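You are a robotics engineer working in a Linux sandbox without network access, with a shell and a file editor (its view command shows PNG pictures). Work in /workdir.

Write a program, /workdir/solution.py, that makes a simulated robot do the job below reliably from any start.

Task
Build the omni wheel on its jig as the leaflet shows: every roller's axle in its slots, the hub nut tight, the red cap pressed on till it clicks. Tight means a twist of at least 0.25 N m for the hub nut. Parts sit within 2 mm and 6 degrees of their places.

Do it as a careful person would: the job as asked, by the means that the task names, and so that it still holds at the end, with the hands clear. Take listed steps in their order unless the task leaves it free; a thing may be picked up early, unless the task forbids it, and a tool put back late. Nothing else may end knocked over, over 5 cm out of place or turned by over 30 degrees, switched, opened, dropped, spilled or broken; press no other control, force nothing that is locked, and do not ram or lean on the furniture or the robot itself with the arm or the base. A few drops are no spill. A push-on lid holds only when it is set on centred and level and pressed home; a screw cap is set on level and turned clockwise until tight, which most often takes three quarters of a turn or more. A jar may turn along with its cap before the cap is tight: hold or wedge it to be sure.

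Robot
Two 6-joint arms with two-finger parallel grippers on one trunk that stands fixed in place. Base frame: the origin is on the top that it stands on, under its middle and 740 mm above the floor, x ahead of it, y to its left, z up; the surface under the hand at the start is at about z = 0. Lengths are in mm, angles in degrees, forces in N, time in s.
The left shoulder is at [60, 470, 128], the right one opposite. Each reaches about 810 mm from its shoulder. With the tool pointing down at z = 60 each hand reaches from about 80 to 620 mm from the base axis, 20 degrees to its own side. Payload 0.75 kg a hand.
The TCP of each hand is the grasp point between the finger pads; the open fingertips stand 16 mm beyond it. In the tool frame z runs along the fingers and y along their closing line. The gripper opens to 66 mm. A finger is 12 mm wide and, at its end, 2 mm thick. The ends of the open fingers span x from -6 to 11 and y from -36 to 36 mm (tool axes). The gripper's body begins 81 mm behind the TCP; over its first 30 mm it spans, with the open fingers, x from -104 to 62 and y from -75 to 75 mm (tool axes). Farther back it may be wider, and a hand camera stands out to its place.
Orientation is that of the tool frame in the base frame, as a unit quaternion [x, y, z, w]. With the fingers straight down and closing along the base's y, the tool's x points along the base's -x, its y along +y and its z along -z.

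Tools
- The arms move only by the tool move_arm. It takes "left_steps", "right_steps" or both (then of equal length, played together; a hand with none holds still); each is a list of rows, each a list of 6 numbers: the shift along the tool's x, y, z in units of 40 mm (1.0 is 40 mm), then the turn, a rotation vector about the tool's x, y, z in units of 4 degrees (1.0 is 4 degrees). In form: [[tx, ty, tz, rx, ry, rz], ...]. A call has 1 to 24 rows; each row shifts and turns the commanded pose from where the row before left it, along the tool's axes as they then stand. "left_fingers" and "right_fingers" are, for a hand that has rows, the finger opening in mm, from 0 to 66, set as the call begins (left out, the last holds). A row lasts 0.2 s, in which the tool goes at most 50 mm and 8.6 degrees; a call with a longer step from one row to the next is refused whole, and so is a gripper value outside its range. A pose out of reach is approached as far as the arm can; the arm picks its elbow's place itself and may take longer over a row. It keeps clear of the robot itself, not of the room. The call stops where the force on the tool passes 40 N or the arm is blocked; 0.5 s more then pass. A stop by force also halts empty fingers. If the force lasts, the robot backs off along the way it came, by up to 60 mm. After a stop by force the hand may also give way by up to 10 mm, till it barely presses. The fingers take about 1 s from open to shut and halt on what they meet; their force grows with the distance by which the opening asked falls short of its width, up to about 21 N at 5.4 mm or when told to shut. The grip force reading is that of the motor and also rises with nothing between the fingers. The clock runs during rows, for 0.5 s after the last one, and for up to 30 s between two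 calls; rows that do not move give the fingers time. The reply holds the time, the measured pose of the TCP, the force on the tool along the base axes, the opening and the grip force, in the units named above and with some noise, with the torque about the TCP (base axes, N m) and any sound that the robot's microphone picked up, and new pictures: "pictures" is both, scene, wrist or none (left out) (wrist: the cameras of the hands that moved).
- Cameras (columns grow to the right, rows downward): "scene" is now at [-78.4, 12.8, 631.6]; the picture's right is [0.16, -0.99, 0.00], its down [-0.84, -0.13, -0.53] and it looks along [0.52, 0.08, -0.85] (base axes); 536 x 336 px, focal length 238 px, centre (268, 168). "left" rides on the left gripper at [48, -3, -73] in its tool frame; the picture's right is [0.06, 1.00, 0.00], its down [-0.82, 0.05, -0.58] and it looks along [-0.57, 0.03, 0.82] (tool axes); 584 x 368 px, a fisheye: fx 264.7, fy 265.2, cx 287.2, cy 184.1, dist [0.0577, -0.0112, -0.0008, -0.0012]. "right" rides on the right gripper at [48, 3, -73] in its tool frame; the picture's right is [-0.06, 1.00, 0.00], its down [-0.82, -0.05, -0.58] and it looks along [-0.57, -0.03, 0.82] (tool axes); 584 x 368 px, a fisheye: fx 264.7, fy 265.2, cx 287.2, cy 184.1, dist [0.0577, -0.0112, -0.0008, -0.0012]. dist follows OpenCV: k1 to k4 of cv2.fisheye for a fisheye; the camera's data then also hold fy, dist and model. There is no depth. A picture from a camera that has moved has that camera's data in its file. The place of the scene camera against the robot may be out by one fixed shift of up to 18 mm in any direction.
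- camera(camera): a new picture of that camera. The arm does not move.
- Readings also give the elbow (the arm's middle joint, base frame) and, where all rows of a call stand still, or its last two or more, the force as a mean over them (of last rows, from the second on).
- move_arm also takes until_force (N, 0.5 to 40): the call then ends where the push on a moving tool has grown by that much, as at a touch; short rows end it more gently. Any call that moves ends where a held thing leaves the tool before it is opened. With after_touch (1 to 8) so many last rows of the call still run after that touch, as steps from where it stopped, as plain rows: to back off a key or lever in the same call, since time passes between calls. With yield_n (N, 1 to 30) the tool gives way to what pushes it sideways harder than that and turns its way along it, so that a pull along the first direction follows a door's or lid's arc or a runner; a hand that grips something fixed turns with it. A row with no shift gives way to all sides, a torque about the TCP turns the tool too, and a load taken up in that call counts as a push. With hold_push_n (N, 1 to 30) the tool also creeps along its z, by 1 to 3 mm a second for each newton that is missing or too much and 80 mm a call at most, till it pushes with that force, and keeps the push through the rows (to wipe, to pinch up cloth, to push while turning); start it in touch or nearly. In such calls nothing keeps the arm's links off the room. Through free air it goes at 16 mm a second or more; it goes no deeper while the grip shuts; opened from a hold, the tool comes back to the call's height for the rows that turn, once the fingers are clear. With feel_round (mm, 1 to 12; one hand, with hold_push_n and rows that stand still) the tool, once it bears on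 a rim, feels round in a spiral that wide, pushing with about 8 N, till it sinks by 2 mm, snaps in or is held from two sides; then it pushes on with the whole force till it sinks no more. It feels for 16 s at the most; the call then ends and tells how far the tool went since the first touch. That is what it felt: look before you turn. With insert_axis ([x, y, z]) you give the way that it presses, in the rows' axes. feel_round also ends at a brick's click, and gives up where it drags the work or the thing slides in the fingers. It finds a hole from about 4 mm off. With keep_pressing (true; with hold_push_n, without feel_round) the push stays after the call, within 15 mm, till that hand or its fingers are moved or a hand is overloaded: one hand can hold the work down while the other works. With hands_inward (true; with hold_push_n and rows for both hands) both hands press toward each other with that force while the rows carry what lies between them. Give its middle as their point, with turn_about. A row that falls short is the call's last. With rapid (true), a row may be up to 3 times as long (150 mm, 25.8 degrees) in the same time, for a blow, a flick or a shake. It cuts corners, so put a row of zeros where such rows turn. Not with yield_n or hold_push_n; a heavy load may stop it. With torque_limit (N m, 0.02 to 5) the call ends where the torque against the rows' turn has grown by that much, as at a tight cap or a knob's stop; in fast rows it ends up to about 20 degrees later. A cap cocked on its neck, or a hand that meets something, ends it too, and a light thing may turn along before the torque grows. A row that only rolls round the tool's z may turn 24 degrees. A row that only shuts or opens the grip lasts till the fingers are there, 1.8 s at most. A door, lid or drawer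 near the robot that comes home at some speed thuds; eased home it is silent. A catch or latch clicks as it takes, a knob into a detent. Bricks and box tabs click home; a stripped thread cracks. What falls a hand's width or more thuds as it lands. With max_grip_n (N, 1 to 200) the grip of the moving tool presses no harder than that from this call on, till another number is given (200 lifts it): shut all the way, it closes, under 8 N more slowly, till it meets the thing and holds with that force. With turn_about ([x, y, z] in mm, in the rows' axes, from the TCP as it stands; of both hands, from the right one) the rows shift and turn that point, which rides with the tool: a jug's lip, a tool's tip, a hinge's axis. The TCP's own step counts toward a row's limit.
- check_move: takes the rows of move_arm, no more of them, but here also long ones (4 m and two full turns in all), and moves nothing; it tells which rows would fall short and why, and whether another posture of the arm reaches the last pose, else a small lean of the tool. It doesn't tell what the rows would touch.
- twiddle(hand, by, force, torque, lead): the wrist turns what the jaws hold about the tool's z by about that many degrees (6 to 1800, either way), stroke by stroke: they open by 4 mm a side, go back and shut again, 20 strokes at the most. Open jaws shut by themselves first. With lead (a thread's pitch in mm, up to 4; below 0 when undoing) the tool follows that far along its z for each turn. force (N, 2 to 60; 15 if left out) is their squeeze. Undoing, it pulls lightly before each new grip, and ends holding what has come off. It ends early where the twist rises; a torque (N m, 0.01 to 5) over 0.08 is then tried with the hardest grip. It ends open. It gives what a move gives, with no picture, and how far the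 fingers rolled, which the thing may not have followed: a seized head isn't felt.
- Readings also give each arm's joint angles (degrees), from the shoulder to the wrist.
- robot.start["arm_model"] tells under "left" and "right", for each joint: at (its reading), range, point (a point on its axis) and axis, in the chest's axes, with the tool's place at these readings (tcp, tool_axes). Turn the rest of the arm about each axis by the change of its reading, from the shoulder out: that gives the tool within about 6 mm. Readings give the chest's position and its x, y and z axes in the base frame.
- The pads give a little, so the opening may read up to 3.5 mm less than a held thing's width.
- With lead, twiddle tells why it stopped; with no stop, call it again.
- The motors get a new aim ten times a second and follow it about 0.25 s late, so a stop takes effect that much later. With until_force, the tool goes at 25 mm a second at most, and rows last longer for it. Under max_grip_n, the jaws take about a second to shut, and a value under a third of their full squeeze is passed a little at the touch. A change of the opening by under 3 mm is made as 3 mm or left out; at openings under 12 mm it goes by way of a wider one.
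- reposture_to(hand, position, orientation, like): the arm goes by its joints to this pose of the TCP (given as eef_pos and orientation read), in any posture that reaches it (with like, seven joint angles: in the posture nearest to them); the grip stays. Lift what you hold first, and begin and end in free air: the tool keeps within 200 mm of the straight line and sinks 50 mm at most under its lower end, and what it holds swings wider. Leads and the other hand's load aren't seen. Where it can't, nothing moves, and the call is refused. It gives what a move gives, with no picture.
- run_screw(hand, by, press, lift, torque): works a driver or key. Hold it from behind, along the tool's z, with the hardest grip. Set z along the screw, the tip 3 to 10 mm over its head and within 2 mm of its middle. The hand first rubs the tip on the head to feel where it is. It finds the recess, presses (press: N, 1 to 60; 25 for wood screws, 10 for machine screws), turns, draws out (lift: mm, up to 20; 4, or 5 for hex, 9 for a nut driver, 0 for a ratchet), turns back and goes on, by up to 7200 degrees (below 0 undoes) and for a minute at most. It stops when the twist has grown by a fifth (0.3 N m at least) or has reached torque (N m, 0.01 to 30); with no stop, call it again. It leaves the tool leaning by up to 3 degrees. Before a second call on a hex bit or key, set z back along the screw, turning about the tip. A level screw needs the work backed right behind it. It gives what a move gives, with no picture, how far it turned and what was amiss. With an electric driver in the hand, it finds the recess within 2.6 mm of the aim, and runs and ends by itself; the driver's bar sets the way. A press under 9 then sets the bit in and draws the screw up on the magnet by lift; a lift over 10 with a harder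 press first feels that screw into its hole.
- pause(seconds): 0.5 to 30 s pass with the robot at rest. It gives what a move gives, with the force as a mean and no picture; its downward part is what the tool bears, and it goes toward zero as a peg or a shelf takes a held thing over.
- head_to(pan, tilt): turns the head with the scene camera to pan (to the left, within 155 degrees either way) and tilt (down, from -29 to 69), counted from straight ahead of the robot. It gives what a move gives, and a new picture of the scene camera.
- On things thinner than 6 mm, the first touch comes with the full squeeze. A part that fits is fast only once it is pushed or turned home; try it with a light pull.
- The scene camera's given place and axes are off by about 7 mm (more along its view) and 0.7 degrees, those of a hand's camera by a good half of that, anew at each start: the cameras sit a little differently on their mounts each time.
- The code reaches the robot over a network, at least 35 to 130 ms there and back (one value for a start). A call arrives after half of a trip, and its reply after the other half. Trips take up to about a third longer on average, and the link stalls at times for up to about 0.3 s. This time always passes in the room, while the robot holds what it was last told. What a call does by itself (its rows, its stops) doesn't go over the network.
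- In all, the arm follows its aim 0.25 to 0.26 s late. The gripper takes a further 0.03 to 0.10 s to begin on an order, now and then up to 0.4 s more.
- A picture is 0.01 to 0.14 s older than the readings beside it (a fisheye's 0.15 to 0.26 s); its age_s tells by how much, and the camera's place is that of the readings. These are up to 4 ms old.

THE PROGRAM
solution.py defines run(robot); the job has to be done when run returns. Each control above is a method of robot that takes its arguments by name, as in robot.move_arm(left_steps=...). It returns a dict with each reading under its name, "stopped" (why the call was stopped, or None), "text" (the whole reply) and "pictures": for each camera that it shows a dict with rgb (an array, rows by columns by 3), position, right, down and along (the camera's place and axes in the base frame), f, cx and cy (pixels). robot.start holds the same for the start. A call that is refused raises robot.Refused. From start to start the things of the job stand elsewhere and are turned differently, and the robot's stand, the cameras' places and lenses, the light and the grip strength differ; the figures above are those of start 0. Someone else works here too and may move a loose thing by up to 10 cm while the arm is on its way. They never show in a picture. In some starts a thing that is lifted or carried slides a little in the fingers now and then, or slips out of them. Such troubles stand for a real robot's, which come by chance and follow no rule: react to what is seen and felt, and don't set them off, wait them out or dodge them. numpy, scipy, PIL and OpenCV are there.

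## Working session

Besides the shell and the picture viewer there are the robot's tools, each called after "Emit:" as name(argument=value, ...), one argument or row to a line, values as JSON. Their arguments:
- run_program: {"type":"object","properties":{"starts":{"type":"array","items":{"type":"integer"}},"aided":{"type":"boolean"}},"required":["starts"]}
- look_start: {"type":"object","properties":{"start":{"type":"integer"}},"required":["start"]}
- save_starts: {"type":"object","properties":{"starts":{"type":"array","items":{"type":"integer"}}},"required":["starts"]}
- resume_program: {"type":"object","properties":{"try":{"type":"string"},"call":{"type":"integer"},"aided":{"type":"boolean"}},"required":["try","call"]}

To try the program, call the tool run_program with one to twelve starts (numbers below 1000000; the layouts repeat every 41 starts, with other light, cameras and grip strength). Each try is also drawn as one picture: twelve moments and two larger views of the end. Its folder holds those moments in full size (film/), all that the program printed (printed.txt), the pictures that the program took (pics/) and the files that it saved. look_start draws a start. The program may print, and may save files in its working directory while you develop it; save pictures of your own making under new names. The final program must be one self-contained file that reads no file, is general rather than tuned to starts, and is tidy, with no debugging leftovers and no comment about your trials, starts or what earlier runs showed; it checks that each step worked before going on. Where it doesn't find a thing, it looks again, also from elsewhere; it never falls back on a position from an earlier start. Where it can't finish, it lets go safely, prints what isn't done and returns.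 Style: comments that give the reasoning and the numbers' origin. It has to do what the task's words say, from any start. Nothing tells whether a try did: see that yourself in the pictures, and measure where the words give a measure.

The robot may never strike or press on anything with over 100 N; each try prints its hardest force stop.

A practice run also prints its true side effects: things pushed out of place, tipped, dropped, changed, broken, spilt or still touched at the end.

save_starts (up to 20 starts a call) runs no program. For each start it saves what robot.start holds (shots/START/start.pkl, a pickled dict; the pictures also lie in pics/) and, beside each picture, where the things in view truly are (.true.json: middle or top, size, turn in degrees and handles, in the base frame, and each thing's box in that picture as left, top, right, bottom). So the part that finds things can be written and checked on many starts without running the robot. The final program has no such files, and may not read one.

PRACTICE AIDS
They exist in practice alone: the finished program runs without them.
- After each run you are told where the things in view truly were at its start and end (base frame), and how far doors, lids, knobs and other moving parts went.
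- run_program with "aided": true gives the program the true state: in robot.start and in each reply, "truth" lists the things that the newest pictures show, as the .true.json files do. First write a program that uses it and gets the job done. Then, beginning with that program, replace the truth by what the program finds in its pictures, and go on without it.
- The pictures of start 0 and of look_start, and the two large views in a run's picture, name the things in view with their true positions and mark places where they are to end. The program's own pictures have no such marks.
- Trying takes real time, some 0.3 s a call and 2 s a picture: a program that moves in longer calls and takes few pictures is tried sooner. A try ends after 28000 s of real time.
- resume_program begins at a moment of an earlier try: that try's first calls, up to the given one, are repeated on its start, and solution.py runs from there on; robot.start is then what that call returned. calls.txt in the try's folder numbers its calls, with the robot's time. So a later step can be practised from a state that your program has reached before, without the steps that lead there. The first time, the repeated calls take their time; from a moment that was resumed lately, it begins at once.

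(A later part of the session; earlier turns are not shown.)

```bash
cd /workdir && ls && wc -l src/* *.py && cat build.sh && cat src/s0_head.py src/s1_shapes.py
```

```text
__pycache__
an1.py
an2.py
an3.py
base.py
build.sh
core.py
crop.py
dbg.py
e1.py
e2.py
e3.py
e4.py
e5.py
e6.py
e7.py
ex.py
f1.pkl
f1.py
f2.pkl
f2.py
f3.py
f4.pkl
f4.py
f5.py
f6.py
f7.py
f8.py
geo.py
kin.py
lay.py
mm.py
mont.py
pics
plot.py
runs
shots
solution.py
src
start0
trk.py
up.py
v
    95 src/s0_head.py
   254 src/s1_shapes.py
   150 src/s2_fit.py
   265 src/s3_arm.py
    21 an1.py
     6 an2.py
     4 an3.py
    35 base.py
   764 core.py
    20 crop.py
    35 dbg.py
    33 e1.py
    57 e2.py
    19 e3.py
    14 e4.py
    53 e5.py
    22 e6.py
    18 e7.py
    49 ex.py
    19 f1.py
    17 f2.py
    18 f3.py
    20 f4.py
    13 f5.py
    29 f6.py
    27 f7.py
    49 f8.py
    35 geo.py
    21 kin.py
    30 lay.py
    11 mm.py
    18 mont.py
    22 plot.py
   866 solution.py
   231 trk.py
     9 up.py
  3349 total
#!/bin/bash
# ./build.sh [extra files]  -> solution.py ; core.py is the same without extras
cd /workdir; cat src/s?_*.py > core.py; cat core.py "$@" > solution.py; python3 -m py_compile solution.py
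"""Build the omni wheel on its jig.

The leaflet's order: five rollers into the hub plate, the middle plate, five rollers into that,
the cover plate, the hub nut, the red cap.

The arms' readings are several millimetres and degrees off, and an axle's slot forgives less than
2 mm. So every part has an edge model, which is fitted to the pictures of the hand cameras: that
calibrates each arm, measures how a part lies in the fingers, aims it, and checks it afterwards.

Lengths are in mm, angles in degrees; a pose is a 4 x 4 matrix.
"""
import cv2
import numpy as np
from scipy.spatial import ConvexHull
from scipy.spatial.transform import Rotation


class Trouble(Exception):
    """A step did not work out."""


# ---------------------------------------------------------------------------------------------
# Poses
# ---------------------------------------------------------------------------------------------

def rot(vector):
    return cv2.Rodrigues(np.radians(np.asarray(vector, float)))[0]


def rotvec(matrix):
    return np.degrees(Rotation.from_matrix(matrix).as_rotvec())


def pose(x=0., y=0., z=0., rx=0., ry=0., rz=0.):
    """A shift, then a turn given as a rotation vector."""
    T = np.eye(4)
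    T[:3, :3], T[:3, 3] = rot((rx, ry, rz)), (x, y, z)
    return T


def placed(point, matrix):
    T = np.eye(4)
    T[:3, :3], T[:3, 3] = matrix, point
    return T


def inv(T):
    return placed(-T[:3, :3].T @ T[:3, 3], T[:3, :3].T)


def apply(T, points):
    return np.asarray(points, float) @ T[:3, :3].T + T[:3, 3]


def twist(T):
    """The six numbers that pose() makes T from."""
    return np.r_[T[:3, 3], rotvec(T[:3, :3])]


def raised(T, height):
    return pose(z=height) @ T


def heading(T):
    return np.degrees(np.arctan2(T[1, 0], T[0, 0]))


def tilt(T):
    return np.degrees(np.arccos(np.clip(T[2, 2], -1, 1)))


def apart(A, B):
    """The level distance between two poses."""
    return np.hypot(*(A[:2, 3] - B[:2, 3]))


def wrap(angle, period=360):
    return (angle + period / 2) % period - period / 2


def polar(r, angle, z=0.):
    a = np.radians(angle)
    return np.stack(np.broadcast_arrays(r * np.cos(a), r * np.sin(a), z), -1)


def level(points, z):
    points = np.array(points, float)
    return np.c_[points[:, :2], np.full(len(points), z)]


def orthonormal(columns):
    u, _, v = np.linalg.svd(np.array(columns, float).T)
    return u @ v


# ---------------------------------------------------------------------------------------------
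# Models of the things
# ---------------------------------------------------------------------------------------------

class Shape:
    """A rigid thing: points on its edges, to fit to pictures, and convex solids, which hide what
    lies behind them and which the hand must keep clear of."""

    def __init__(self, step=2.5):
        self.step = step                        # distance between edge points
        self.sharp = np.zeros((0, 6))           # points on sharp edges, with the edge's direction
        self.rings = np.zeros((0, 4))           # round about z: r, z and the profile's direction
        self.planes = np.zeros((0, 4))          # the solids' faces, solid after solid
        self.first = []                         # each solid's first face
        self.corners = np.zeros((0, 3))
        self.parts = []                         # (shape, pose) whose edges count as this one's

    def _along(self, points):
        points = np.array(points, float)
        for a, b in zip(points[:-1], points[1:]):
            length = np.linalg.norm(b - a)
            n = max(1, round(length / self.step))
            yield np.c_[a + np.outer((np.arange(n) + .5) / n, b - a), np.tile((b - a) / length, (n, 1))]

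    def line(self, points, closed=False):
        points = np.r_[points, points[:1]] if closed else points
        self.sharp = np.vstack([self.sharp, *self._along(points)])

    def arc(self, r, z, start=0, end=360, centre=(0, 0, 0)):
        n = max(1, round(np.radians(end - start) * r / self.step))
        a = start + (np.arange(n) + .5) / n * (end - start)
        self.sharp = np.r_[self.sharp, np.c_[polar(r, a, z) + centre, polar(1, a + 90)]]

    def solid(self, points):
        self.first.append(len(self.planes))
        self.planes = np.r_[self.planes, np.unique(ConvexHull(points).equations.round(4), axis=0)]
        self.corners = np.r_[self.corners, points]

    def prism(self, outline, bottom, top):
        self.solid(np.r_[level(outline, bottom), level(outline, top)])

    def box(self, xs, ys, zs):
        self.solid([(x, y, z) for x in xs for y in ys for z in zs])

    def lathe(self, profile):
        """A round body about z, from its (r, z) profile."""
        self.rings = np.vstack([self.rings, *self._along(profile)])
        self.solid(np.concatenate([polar(r, np.arange(0, 360, 22.5), z) for r, z in profile]))

    def add(self, part, T, edges=True):
        normals = part.planes[:, :3] @ T[:3, :3].T
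        self.first += [len(self.planes) + k for k in part.first]
        self.planes = np.r_[self.planes, np.c_[normals, part.planes[:, 3] - normals @ T[:3, 3]]]
        self.corners = np.r_[self.corners, apply(T, part.corners)]
        if edges:
            self.parts.append((part, T))
        return self

    def edges(self, eye):
        """Edge points and directions, with the outlines that the round bodies have from eye."""
        r, z, dr, dz = self.rings.T
        cosine = (r + dr / dz * (eye[2] - z)) / (np.hypot(*eye[:2]) + 1e-6)
        ok = abs(cosine) < .97
        facing, half = np.degrees(np.arctan2(eye[1], eye[0])), np.degrees(np.arccos(cosine[ok]))
        found = [self.sharp] + [np.c_[polar(r[ok], a, z[ok]), polar(dr[ok], a, dz[ok])]
                                for a in (facing - half, facing + half)]
        for part, T in self.parts:
            e = part.edges(apply(inv(T), eye))
            found.append(np.c_[apply(T, e[:, :3]), e[:, 3:] @ T[:3, :3].T])
        return np.concatenate(found)

    def _heights(self, points):
        planes = self.planes.astype(np.float32)
        return planes[:, :3] @ points.T.astype(np.float32) + planes[:, 3:]

    def hides(self, points, eye, grow=-.3):
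        """Which points lie behind a solid (grown by that much), seen from eye."""
        if not self.first or not len(points):
            return np.zeros(len(points), bool)
        e, p = self._heights(eye[None]) - grow, self._heights(points) - grow
        with np.errstate(divide='ignore', invalid='ignore'):
            cross = e / (e - p)                 # where the ray from the eye passes each face
        enter = np.maximum.reduceat(np.where(e > 0, np.where(p > 0, 2, cross), 0), self.first)
        leave = np.minimum.reduceat(np.where((e <= 0) & (p > 0), cross, 1), self.first)
        return (enter < leave).any(0)

    def distance(self, points):
        """From each point to the nearest solid; it comes out short near the corners."""
        return np.maximum.reduceat(self._heights(points), self.first).min(0)


# All measures below come from fitting these models to hand-camera pictures. A part's z runs up
# from its underside; the corners of the five-sided post and holes lie at 0, 72, ... degrees.
FIVE = 72 * np.arange(5)
WHEEL_RADIUS = 61.7
SLOT_RADIUS = 52.0          # from the wheel's axis to a roller's middle
HUB_TOP = 47.0              # the hub plate's upper face, over the table
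MIDDLE_TOP = 27.3           # the middle plate's slotted face, over its underside
AXLE_DEPTH = 3.2            # a seated axle's middle, under the slotted face
STUD_TOP = 113.5


def add_spider(shape, turn, stem, gap, disc, bottom, top, slotted=False):
    """Five arms: stems of half width stem, whose heads leave twice gap free for a roller."""
    c, s = np.cos(np.radians(36)), np.sin(np.radians(36))

    def face(u):
        return np.array([u * c + gap * s, u * s - gap * c, 0])

    root, knee = np.array([np.sqrt(disc ** 2 - stem ** 2), stem, 0]), np.array([(gap + stem * c) / s, stem, 0])
    tip, slot_in, slot_out = face(np.sqrt(WHEEL_RADIUS ** 2 - gap ** 2)), face(47.9), face(55.5)
    head, neck = np.degrees(np.arctan2(tip[1], tip[0])), np.degrees(np.arcsin(stem / disc))
    mirror = np.array([1, -1, 1])
    for angle in turn + FIVE:
        R = rot((0, 0, angle)).T
        for side in (1, mirror):
            def at(z, *points):
                return level(np.array(points) * side @ R, z)
            shape.line(at(bottom, root, knee, tip))
            if slotted:
                shape.line(at(top, root, knee, slot_in, (47.9 / c, 0, 0)))
                shape.line(at(top, slot_out, tip))
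            else:
                shape.line(at(top, root, knee, tip))
            for corner in (knee, tip):
                shape.line(np.r_[at(bottom, corner), at(top, corner)])
        for z in (bottom, top):
            shape.arc(WHEEL_RADIUS, z, angle - head, angle + head)
        shape.arc(disc, top if slotted else bottom, angle + neck, angle + 72 - neck)
        inner = root * (.9, 1, 1)
        shape.prism(np.array([inner, knee, knee * mirror, inner * mirror]) @ R, bottom, top)
        shape.prism(np.r_[[knee, knee * mirror], polar(WHEEL_RADIUS, np.linspace(-head, head, 4))] @ R, bottom, top)


def hub_shape():
    """The hub plate with its post and stud; z counts from the table."""
    shape = Shape()
    add_spider(shape, 0, 5.15, 21.25, 21.7, 30.5, HUB_TOP, slotted=True)
    shape.lathe([(21.7, 18), (21.7, HUB_TOP)])
    shape.arc(21.7, 18)
    post = np.array([polar(15, FIVE, HUB_TOP), polar(15, FIVE, 88.6), polar(11.9, FIVE, 93)])
    for ring in post:
        shape.line(ring, closed=True)
    for k in range(5):
        shape.line(post[:, k])
    shape.solid(post.reshape(-1, 3))
    shape.lathe([(5, 93), (5, STUD_TOP)])
    shape.arc(5, STUD_TOP)
    return shape


def jig_shape():
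    shape = Shape()
    x, y, z = 34.3, 74.5, 7.2
    shape.lathe([(30.2, z), (30.2, 18)])
    shape.arc(30.2, z)
    shape.arc(30.2, 18)
    for m in (1, -1):                           # the plate's corners are rounded over 8 mm
        shape.line([(m * x, 8 - y, z), (m * x, y - 8, z)])
        shape.line([(8 - x, m * y, z), (x - 8, m * y, z)])
        for n in (1, -1):
            shape.arc(3.5, z, centre=(m * 24.1, n * 64.2, 0))
    shape.box((-x, x), (-y, y), (0, z))
    return shape


def middle_shape():
    shape = Shape()
    add_spider(shape, 0, 4.35, 22.85, 21.6, 0, 10.8)
    add_spider(shape, 36, 5.2, 21.2, 21.6, 10.8, MIDDLE_TOP, slotted=True)
    shape.lathe([(21.6, 0), (21.6, MIDDLE_TOP)])
    shape.lathe([(19.7, MIDDLE_TOP), (19.7, 36.3)])
    shape.arc(19.7, 36.3)
    shape.line(polar(15.1, FIVE, 36.3), closed=True)
    return shape


def cover_shape():
    shape = Shape()
    add_spider(shape, 36, 4.25, 22.8, 26.2, 0, 7.7)
    shape.lathe([(26.2, 0), (26.2, 18.5)])
    shape.arc(26.2, 18.5)
    shape.line(polar(15.05, FIVE, 18.5), closed=True)
    return shape


def roller_shape():
    """A roller about its middle, with the axle along x."""
    shape = Shape(1.5)
    t = np.linspace(-1, 1, 7)
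    shape.lathe(np.c_[12.48 - 2.84 * t ** 2 - .46 * t ** 4, 19.87 * t])
    for m in (1, -1):
        shape.arc(9.18, m * 19.87)
        shape.arc(5.37, m * 19.87)              # the bright washer
        shape.lathe([(1.95, m * 19.87), (1.95, m * 25)])
        shape.arc(1.95, m * 25)
    return Shape().add(shape, pose(ry=90))


def nut_shape():
    shape = Shape(1.5)
    shape.lathe([(19, 0), (19, 12)])
    for r, z in ((19, 0), (19, 12), (5, 12)):
        shape.arc(r, z)
    return shape


def cap_shape():
    shape = Shape(1.)
    shape.lathe([(9, 0), (9, 14)])
    shape.arc(9, 0)
    shape.arc(9, 14)
    return shape


def rack_shape():
    """A channel along x, open at both ends."""
    shape = Shape(6)
    for m in (1, -1):
        for y, z in ((32, 0), (32, 20), (22, 20)):
            shape.line([(-122, m * y, z), (122, m * y, z)])
        shape.line([(m * 122, -32, 0), (m * 122, 32, 0)])
        shape.box((-122, 122), (m * 22, m * 32), (0, 20))
    shape.box((-122, 122), (-32, 32), (0, 4))
    return shape


def finger_shape(side):
    """A finger in the tool's frame, as it stands when the hand is shut."""
    shape, mirror = Shape(), np.array([1, side, 1])
    near, far, outer = (9, 0, 14.9), (-1.2, 0, 14.9), (9, .55, 14.9)
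    knee, back, bulge = (18.8, 4, -35), (-19.4, 4.45, -42), (19.3, 21.35, -35)
    for points in ((back, far, near, knee), (outer, bulge), ((-13, 6.1, -45), (3.4, 1.3, -2))):
        shape.line(np.array(points) * mirror)
    shape.solid(np.array([near, far, outer, (-1.2, 2, 14.9), knee, back, bulge, (-19.4, 24, -42)]) * mirror)
    side_view = (18.8, -35), (25.5, -42), (27, -48), (25, -54), (19, -57), (19, -81), (-24, -81), (-24, -46)
    shape.solid(np.array([(x, y, z) for x, z in side_view for y in (4.5, min(27, 4 - z / 2))]) * mirror)
    return shape


HUB, JIG = hub_shape(), jig_shape()
SHAPES = dict(roller=roller_shape(), middle=middle_shape(), cover=cover_shape(), nut=nut_shape(),
              cap=cap_shape(), rack=rack_shape())
FINGERS = {side: finger_shape(side) for side in (1, -1)}
FINGERTIP = np.array([3.9, 0, 14.9])            # between the fingertips, in the tool's frame


def jaws(opening):
    shape = Shape()
    for side, finger in FINGERS.items():
        shape.add(finger, pose(y=side * opening / 2))
    return shape
```

```bash
cd /workdir && cat src/s2_fit.py
```

```text
# ---------------------------------------------------------------------------------------------
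# Fitting a model to a picture
# ---------------------------------------------------------------------------------------------

class Picture:
    """One picture, with the camera's pose and the known things that stand in its view."""

    GAMMA = 1.5     # undoes enough of the camera's tone curve for an edge to lie where it looks

    def __init__(self, data, camera=None):
        self.rgb = data['rgb']
        self.focal = np.array([data['f'], data.get('fy', data['f'])])
        self.centre = np.array([data['cx'], data['cy']])
        self.dist = data.get('dist')
        self.given = placed(data['position'], orthonormal([data['right'], data['down'], data['along']]))
        self.camera = self.given if camera is None else camera
        self.blockers = []                      # (shape, pose, margin)
        self.linear = cv2.GaussianBlur(255 * (self.rgb.astype(np.float32) / 255) ** self.GAMMA, (0, 0), .6)
        smooth = cv2.GaussianBlur(self.linear, (0, 0), .8)
        gx, gy = cv2.Sobel(smooth, -1, 1, 0) / 8, cv2.Sobel(smooth, -1, 0, 1) / 8
        xx, xy, yy = (gx * gx).sum(2), (gx * gy).sum(2), (gy * gy).sum(2)
        # The edges' direction as a doubled angle, fading out under 4 grey levels a pixel.
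        self.grain = cv2.GaussianBlur(np.dstack([xx - yy, 2 * xy]) / (xx + yy + 16)[..., None], (0, 0), 1.2)

    def move_to(self, camera):
        """Correct the camera's pose; the hand in the picture goes with it."""
        shift = camera @ inv(self.camera)
        self.camera, self.blockers = camera, [(shape, shift @ T, margin) for shape, T, margin in self.blockers]

    def _bend(self, angle):
        return 1 + sum(k * angle ** (2 * n + 2) for n, k in enumerate(self.dist))

    def project(self, points):
        """The pixels of points that are given in the camera's frame."""
        if self.dist is None:
            return points[..., :2] / np.maximum(points[..., 2:], 1e-6) * self.focal + self.centre
        r = np.hypot(points[..., 0], points[..., 1]) + 1e-9
        angle = np.minimum(np.arctan2(r, points[..., 2]), 1.6)
        return points[..., :2] * (angle * self._bend(angle) / r)[..., None] * self.focal + self.centre

    def pixels(self, points):
        return self.project(apply(inv(self.camera), points))

    def rays(self, pixels):
        """Unit rays in the camera's frame."""
        m = (np.asarray(pixels, float) - self.centre) / self.focal
        r = np.linalg.norm(m, axis=-1, keepdims=True) + 1e-9
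        angle = np.arctan(r)
        if self.dist is not None:
            for _ in range(8):
                angle = r / self._bend(angle)
        return np.concatenate([m * np.sin(angle) / r, np.cos(angle)], -1)

    def shows(self, points, blockers=()):
        """Which points lie in the picture and behind no known thing."""
        local = apply(inv(self.camera), points)
        u, v = self.project(local).T
        height, width = self.rgb.shape[:2]
        ok = (u > 4) & (u < width - 5) & (v > 4) & (v < height - 5)
        ok &= local[:, 2] > .55 * np.hypot(local[:, 0], local[:, 1])    # a fisheye's round frame
        for shape, T, margin in [*self.blockers, *blockers]:
            back = inv(T)
            ok[ok] = ~shape.hides(apply(back, points[ok]), apply(back, self.camera[:3, 3]), margin)
        return ok

    def visible_edges(self, shape, T, blockers=()):
        eye = apply(inv(T), self.camera[:3, 3])
        edges = shape.edges(eye)
        edges = edges[self.shows(apply(T, edges[:, :3]), blockers)]
        sight = edges[:, :3] - eye
        sight /= np.linalg.norm(sight, axis=1, keepdims=True)
        edges = edges[abs((sight * edges[:, 3:]).sum(1)) < .95]         # not those seen end on
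        return edges[~shape.hides(edges[:, :3], eye)]

    def outline(self, edges, T):
        """The pixels of edge points, and the edges' normals there."""
        pixels = self.pixels(apply(T, edges[:, :3]))
        along = self.pixels(apply(T, edges[:, :3] + .1 * edges[:, 3:])) - pixels
        return pixels, along[:, ::-1] * (-1, 1) / (np.linalg.norm(along, axis=1, keepdims=True) + 1e-12)

    def steps(self, pixels, normals, reach):
        """Along each normal: where the colour steps, and how sure (0 to 1) each step is."""
        k = np.arange(-reach - 1, reach + 1.01, .5)
        tangents = normals[:, ::-1] * (1, -1)
        grid = (pixels[:, None, None] + k[:, None] * normals[:, None, None]
                + np.array([-1.5, 0, 1.5])[:, None, None] * tangents[:, None, None])
        colour = cv2.remap(self.linear, grid.astype(np.float32).reshape(-1, len(k), 2), None, cv2.INTER_CUBIC,
                           borderMode=cv2.BORDER_REPLICATE).reshape(len(pixels), 3, len(k), 3).mean(1)
        slope = np.linalg.norm(colour[:, 2:] - colour[:, :-2], axis=2)
        # The cameras' grain is about 1.5 grey levels in the dark and 5.5 in white.
        grey = (np.maximum(colour.mean(2)[:, 2:-2], 0) / 255 + 1e-3) ** (1 / self.GAMMA)
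        noise = (1.5 + 4 * grey) * self.GAMMA * grey ** (self.GAMMA - 1)
        a, b, c = slope[:, :-2], slope[:, 1:-1], slope[:, 2:]
        peak = (b > a) & (b >= c)
        where = k[2:-2] + .25 * (a - c) / np.minimum(a - 2 * b + c, -1e-6)
        return np.where(peak, where, 0), np.where(peak, b ** 2 / (b ** 2 + (1.5 * noise) ** 2), 0)

    def slide(self, shape, T, reach, blockers=()):
        """Swing a model about the camera, by up to reach pixels, to where its edges fit best."""
        edges = self.visible_edges(shape, T, blockers)
        if len(edges) < 8:
            return T
        pixels, normals = self.outline(edges[::max(1, len(edges) // 300)], T)
        shifts = np.arange(-(reach // 2), reach // 2 + 1) * 2
        u, v = np.round(pixels).astype(int).T
        grain = self.grain[np.clip(v[:, None, None] + shifts[:, None], 0, self.rgb.shape[0] - 1),
                           np.clip(u[:, None, None] + shifts, 0, self.rgb.shape[1] - 1)]
        doubled = np.c_[normals[:, 0] ** 2 - normals[:, 1] ** 2, 2 * normals.prod(1)]
        match = np.einsum('nk,nijk->ij', doubled, grain)
        row, column = np.unravel_index(match.argmax(), match.shape)
        middle = pixels.mean(0)
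        swing = np.degrees(np.cross(self.rays(middle), self.rays(middle + (shifts[column], shifts[row]))))
        return self.camera @ pose(0, 0, 0, *swing) @ inv(self.camera) @ T

    def fit(self, shape, T, doubt, widths=(4, 2.5, 1.5, 1, .8), blockers=(), prior=None):
        """Move a model from T till its edges lie on the picture's.

        doubt is the spread of the six pose numbers about prior (or T), in the model's own frame.
        Each round weighs the colour steps that lie within about its width (pixels) of an edge.
        """
        prior = T if prior is None else prior
        stiffness = np.diag(1 / np.array(doubt, float) ** 2)
        for n, width in enumerate(widths):
            if n % 2 == 0:
                edges = self.visible_edges(shape, T, blockers)
            if len(edges) < 8:
                return Fit(prior, 0., 0, stiffness)
            pixels, normals = self.outline(edges, T)
            where, sure = self.steps(pixels, normals, np.ceil(2.5 * width))
            J = np.array([((self.pixels(apply(T @ pose(*d), edges[:, :3])) - pixels) * normals).sum(1) * 100
                          for d in np.eye(6) * .01]).T
            strain, change = twist(inv(prior) @ T), np.zeros(6)
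            for _ in range(5):
                w = sure * np.exp(-.5 * ((where - (J @ change)[:, None]) / width) ** 2)
                total = w.sum(1) + 1e-9
                weight = (w * sure).sum(1) / (total + .25) / (2 * width) ** 2
                information = J.T @ (J * weight[:, None]) + stiffness
                change = np.linalg.solve(information, J.T @ (weight * (w * where).sum(1) / total) - stiffness @ strain)
            T = T @ pose(*change)
        score = (sure * (abs(where - (J @ change)[:, None]) < 1)).max(1).mean()
        return Fit(T, score, len(edges), information)


class Fit:
    """A fitted pose; score is the share of the count visible edge points that lie on an edge."""

    def __init__(self, T, score, count, information):
        self.pose, self.score, self.count, self.spread = T, float(score), count, np.linalg.inv(information)
```

```bash
cd /workdir && cat src/s3_arm.py
```

```text
# ---------------------------------------------------------------------------------------------
# The arms
# ---------------------------------------------------------------------------------------------

SIDES = ('left', 'right')
OPEN = 66.


class Calibration:
    """A Kalman filter for what the readings don't tell.

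    For each arm: six joint offsets, the sag of three joints under their load, and the camera's
    error on its mount (six numbers). Then the hub's x, y and heading, which both arms see.
    """

    def __init__(self):
        arm = [1, 1, 1, 2, 2, 2] + [.5, .5, 1] + [3, 3, 3, .4, .4, .4]      # the task's error figures
        self.state = np.zeros(33)
        self.spread = np.diag(np.array(2 * arm + [30, 30, 10]) ** 2.)

    def of(self, side):
        return self.state[15 * SIDES.index(side):][:15]

    @property
    def hub(self):
        return pose(*self.state[30:32], rz=self.state[32])

    def learn(self, misfit, noise):
        """Take in a measurement: misfit() is zero, give or take noise, at the true state."""
        before = self.state.copy()
        for _ in range(2):
            here, value = self.state.copy(), misfit()
            J = np.zeros((len(value), len(here)))
            for k, step in enumerate(np.eye(len(here)) * .01):
                self.state = here + step
                J[:, k] = (misfit() - value) * 100
            value = value + J @ (before - here)
            weight = np.linalg.inv(J @ self.spread @ J.T + noise)
            if value @ weight @ value > 60:     # far beyond chance for six numbers: a false fit
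                self.state = before
                return False
            gain = self.spread @ J.T @ weight
            self.state = before - gain @ value
        self.spread = self.spread - gain @ J @ self.spread
        return True


class Arm:
    """One arm. Poses here are those where the tool truly is, as far as the calibration knows.

    Its joints q are: waist, the upper arm's lean from upright, the elbow's bend, forearm roll,
    wrist bend, wrist roll.
    """

    # The joints' ranges in arm_model, less a margin; the elbow stays well short of straight.
    LOWEST = np.array([-170, -85, 14, -120, 12, -170])
    HIGHEST = np.array([170, 78, 160, 120, 122, 170])
    # How far off a joint comes to rest after a small move, as measured.
    SCATTER = np.array([.07, .2, .25, .1, .13, .15])

    def __init__(self, robot, side, calibration):
        self.robot, self.side, self.calibration = robot, side, calibration
        model = robot.start['arm_model'][side]
        shoulder, elbow, wrist = np.array(model['point'])[[1, 3, 5]]
        self.shoulder = shoulder + robot.start['chest position']
        self.links = np.linalg.norm([elbow - shoulder, wrist - elbow, model['tcp'] - wrist], axis=1)
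        self.note(robot.start)
        self.mount = inv(self.forward(self.q)) @ Picture(robot.start['pictures'][side]).given
        self.aim = self.q.copy()                # the joints of the commanded pose
        self.bias = np.zeros((2, 6))            # what has been learnt on top of play()
        self.lately = np.zeros((2, 6))          # and on top of that, from the last moves at this spot
        self.lost = False                       # whether a stop has left the commanded pose unknown
        self.load = None                        # (shape, its pose in the tool's frame)

    def forward(self, q):
        upper, fore, hand = self.links
        return (pose(*self.shoulder, rz=q[0]) @ pose(ry=q[1]) @ pose(z=upper, ry=q[2]) @ pose(z=fore, rz=q[3])
                @ pose(ry=q[4]) @ pose(z=hand, rz=q[5]))

    def inverse(self, T):
        upper, fore, hand = self.links
        w = T[:3, 3] - hand * T[:3, 2] - self.shoulder
        bend = np.arccos(np.clip((w @ w - upper ** 2 - fore ** 2) / (2 * upper * fore), -1, 1))
        lean = np.arctan2(np.hypot(*w[:2]), w[2]) - np.arctan2(fore * np.sin(bend), upper + fore * np.cos(bend))
        q = np.degrees([np.arctan2(w[1], w[0]), lean, bend])
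        R = (rot((0, 0, q[0])) @ rot((0, q[1] + q[2], 0))).T @ T[:3, :3]
        return np.r_[q, np.degrees([np.arctan2(R[1, 2], R[0, 2]), np.arccos(np.clip(R[2, 2], -1, 1)),
                                    np.arctan2(R[2, 1], -R[2, 0])])]

    @staticmethod
    def loads(q):
        """The weight's leverage on shoulder, elbow and wrist; about 1 when stretched out level."""
        upper, fore, hand = np.sin(np.radians([q[1], q[1] + q[2], q[1] + q[2] + q[4]]))
        return np.array([(upper + fore) / 2, fore, hand])

    def offsets(self, q):
        numbers = self.calibration.of(self.side)
        shoulder, elbow, wrist = numbers[6:9] * self.loads(q)
        return numbers[:6] + (0, shoulder, elbow, 0, wrist, 0)

    def tool_at(self, q):
        return self.forward(q + self.offsets(q))

    def joints_for(self, T):
        q = self.inverse(T)
        return q - self.offsets(q - self.offsets(q))

    @property
    def tool(self):
        return self.tool_at(self.q)

    @property
    def camera(self):
        """The camera's pose in the tool's frame."""
        return self.mount @ pose(*self.calibration.of(self.side)[9:])

    def slack(self, T):
        """How many degrees the joints have to spare at a pose; below 0 it is out of reach."""
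        q = self.joints_for(T)
        return min((q - self.LOWEST).min(), (self.HIGHEST - q).min())

    def play(self, q):
        """Command less reading, for a joint that last moved down (row 0) or up (row 1). Measured
        on slow ramps; the shoulder's friction grows with its load."""
        load = self.loads(q)[0]
        return self.bias + [[-.15, -.35 - 2.7 * load, -.7, -.13, -.25, -.25],
                            [.15, .5 - 1.1 * load, 0., .13, .2, .25]]

    def note(self, reply):
        self.reply = reply
        self.q = self.inverse(placed(reply[self.side + '_eef_pos'],
                                     Rotation.from_quat(reply[self.side + '_orientation']).as_matrix()))
        self.opening = reply[self.side + '_grip_width']
        return reply

    def send(self, aims, fingers=None, **options):
        """Command a run of joint angles, one row each, or more where a row's limits ask for it."""
        rows = []
        for aim in aims:
            step = twist(inv(self.forward(self.aim)) @ self.forward(aim))
            n = int(max(np.linalg.norm(step[:3]) / 45, np.linalg.norm(step[3:]) / 8)) + 1
            for q in np.linspace(self.aim, aim, n + 1)[1:]:
                rows.append((twist(inv(self.forward(self.aim)) @ self.forward(q)) / (40, 40, 40, 4, 4, 4)).tolist())
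                self.aim = q
        if fingers is not None:
            options[self.side + '_fingers'] = float(fingers)
        for first in range(0, len(rows), 24):
            options[self.side + '_steps'] = rows[first:first + 24]
            if self.note(self.robot.move_arm(**options))['stopped']:
                self.lost = True
                self.aim = self.q + self.play(self.q).mean(0)
                break
        return self.reply

    def follow(self, path, free=True, **options):
        """Go through a run of joint angles. Each joint is commanded beyond its goal by the play
        that its friction takes up in the direction it is going. A joint left so creeps on; so in
        free air the command at last goes back into the middle of the play."""
        start, lead, aims = self.q, self.aim - self.q, []
        if abs(path[-1] - start).max() > 3:
            self.lately *= 0
        for before, q in zip([start, *path], path):
            down, up = self.play(q) + self.lately
            lead = np.where(q > before + 1e-4, up, np.where(q < before - 1e-4, down, lead))
            aims.append(q + lead)
        if free:
            aims += [aims[-1], q + self.play(q).mean(0)]
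        self.send(aims, **options)
        if free and not self.lost:
            for k in np.flatnonzero((q - start) * (q - before) > 1e-8):
                rising, miss = int(q[k] > before[k]), np.clip(q[k] - self.q[k], -.5, .5)
                self.lately[rising, k] += .6 * miss
                if abs(q[k] - start[k]) > .3:
                    self.bias[rising, k] += .1 * miss
                    self.bias[:, k] += .07 * miss
        return self.reply

    def glide(self, goal, pace=6., **options):
        """Move straight to a pose at pace mm a row, slowing down at the end."""
        start = self.tool
        shift, turn = goal[:3, 3] - start[:3, 3], rotvec(goal[:3, :3] @ start[:3, :3].T)
        n = int(np.ceil(max(np.linalg.norm(shift) / pace, np.linalg.norm(turn) / min(pace, 5), 1)))
        shares = np.r_[np.arange(1, n) / n, 1 - .3 / n, 1]
        return self.follow([self.joints_for(placed(start[:3, 3] + s * shift, rot(s * turn) @ start[:3, :3]))
                            for s in shares], **options)

    def correction(self, goal, allowed, point):
        """The joint move that should leave the least error at a point of the tool, and the error
        now; errors count in units of allowed (x, y, z and turns, base axes). A joint that moves
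        comes to rest a little off, so it is used only where it does more good than harm."""
        def error(q):
            T = self.tool_at(q)
            return np.r_[apply(goal, point) - apply(T, point), rotvec(goal[:3, :3] @ T[:3, :3].T)] / allowed

        now = error(self.q)
        J = np.array([now - error(self.q + step) for step in np.eye(6) * .01]).T * 100
        harm = ((J * self.SCATTER) ** 2).sum(0)
        best, least = np.zeros(6), now @ now
        for choice in range(1, 64):
            used = (choice >> np.arange(6) & 1).astype(bool)
            move = np.linalg.solve(J[:, used].T @ J[:, used] + .02 * np.eye(used.sum()), J[:, used].T @ now)
            left = ((now - J[:, used] @ move) ** 2).sum() + harm[used].sum()
            if left < least:
                best, least = np.zeros(6), left
                best[used] = move
        return best, now

    def settle(self, goal, allowed, point=FINGERTIP, tries=6):
        """Work the error of a point of the tool down to what is allowed."""
        for _ in range(tries):
            move, error = self.correction(goal, np.array(allowed, float), point)
            if abs(error).max() < 1 or not move.any():
                break
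            self.follow([self.q + move])

    def lever(self, point):
        """How far a point of the tool sinks for a degree of the shoulder."""
        return np.radians(np.hypot(*(apply(self.tool, point) - self.shoulder)[:2]))

    def swung(self, T, height, point=FINGERTIP):
        """A pose as it is when the shoulder alone has raised a point of it by height."""
        q = self.joints_for(T)
        q[1] -= height / np.radians(np.hypot(*(apply(T, point) - self.shoulder)[:2]))
        return self.tool_at(q)

    def sink(self, z, point=FINGERTIP, tries=4, within=.8):
        """Lower a point of the tool to a height by the shoulder alone. The other joints stay
        stuck in their friction meanwhile, so it does not wander sideways."""
        for n in range(tries):
            way = (apply(self.tool, point)[2] - z)
            if way < within:
                break
            way = max(way - 1.5, way / 2) if n == 0 else way    # the first move may overshoot
            shares = np.linspace(0, 1, int(way / 2) + 2)[1:]
            self.follow([self.q + (0, s * way / self.lever(point), 0, 0, 0, 0) for s in shares])
        return apply(self.tool, point)[2] - z

    def resync(self):
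        """In free air: give the robot a commanded pose that is known again."""
        T = self.forward(self.aim)
        self.note(self.robot.reposture_to(hand=self.side, position=T[:3, 3].tolist(),
                                          orientation=Rotation.from_matrix(T[:3, :3]).as_quat().tolist()))
        self.lost = False

    def set_fingers(self, opening, **options):
        return self.send([self.aim], opening, **options)

    def look(self):
        """A picture from the hand's camera, with the fingers and the load marked as in the way."""
        data = self.robot.camera(camera=self.side)['pictures'][self.side]
        picture = Picture(data, self.tool @ self.camera)
        picture.blockers.append((jaws(self.opening), self.tool, 1.2))
        return picture

    def learn_from(self, picture, fit, expected, which=range(6)):
        """Calibrate on a thing whose true pose is expected(), in those of its six numbers that count."""
        seen, which = inv(picture.camera) @ fit.pose, list(which)
        noise = fit.spread + np.diag([.4, .4, .4, .15, .15, .15]) ** 2      # what the arm model leaves over
        known = self.calibration.learn(lambda: twist(inv(expected()) @ self.tool @ self.camera @ seen)[which],
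                                       noise[np.ix_(which, which)])
        picture.move_to(self.tool @ self.camera)
        fit.pose = picture.camera @ seen
        return known
```

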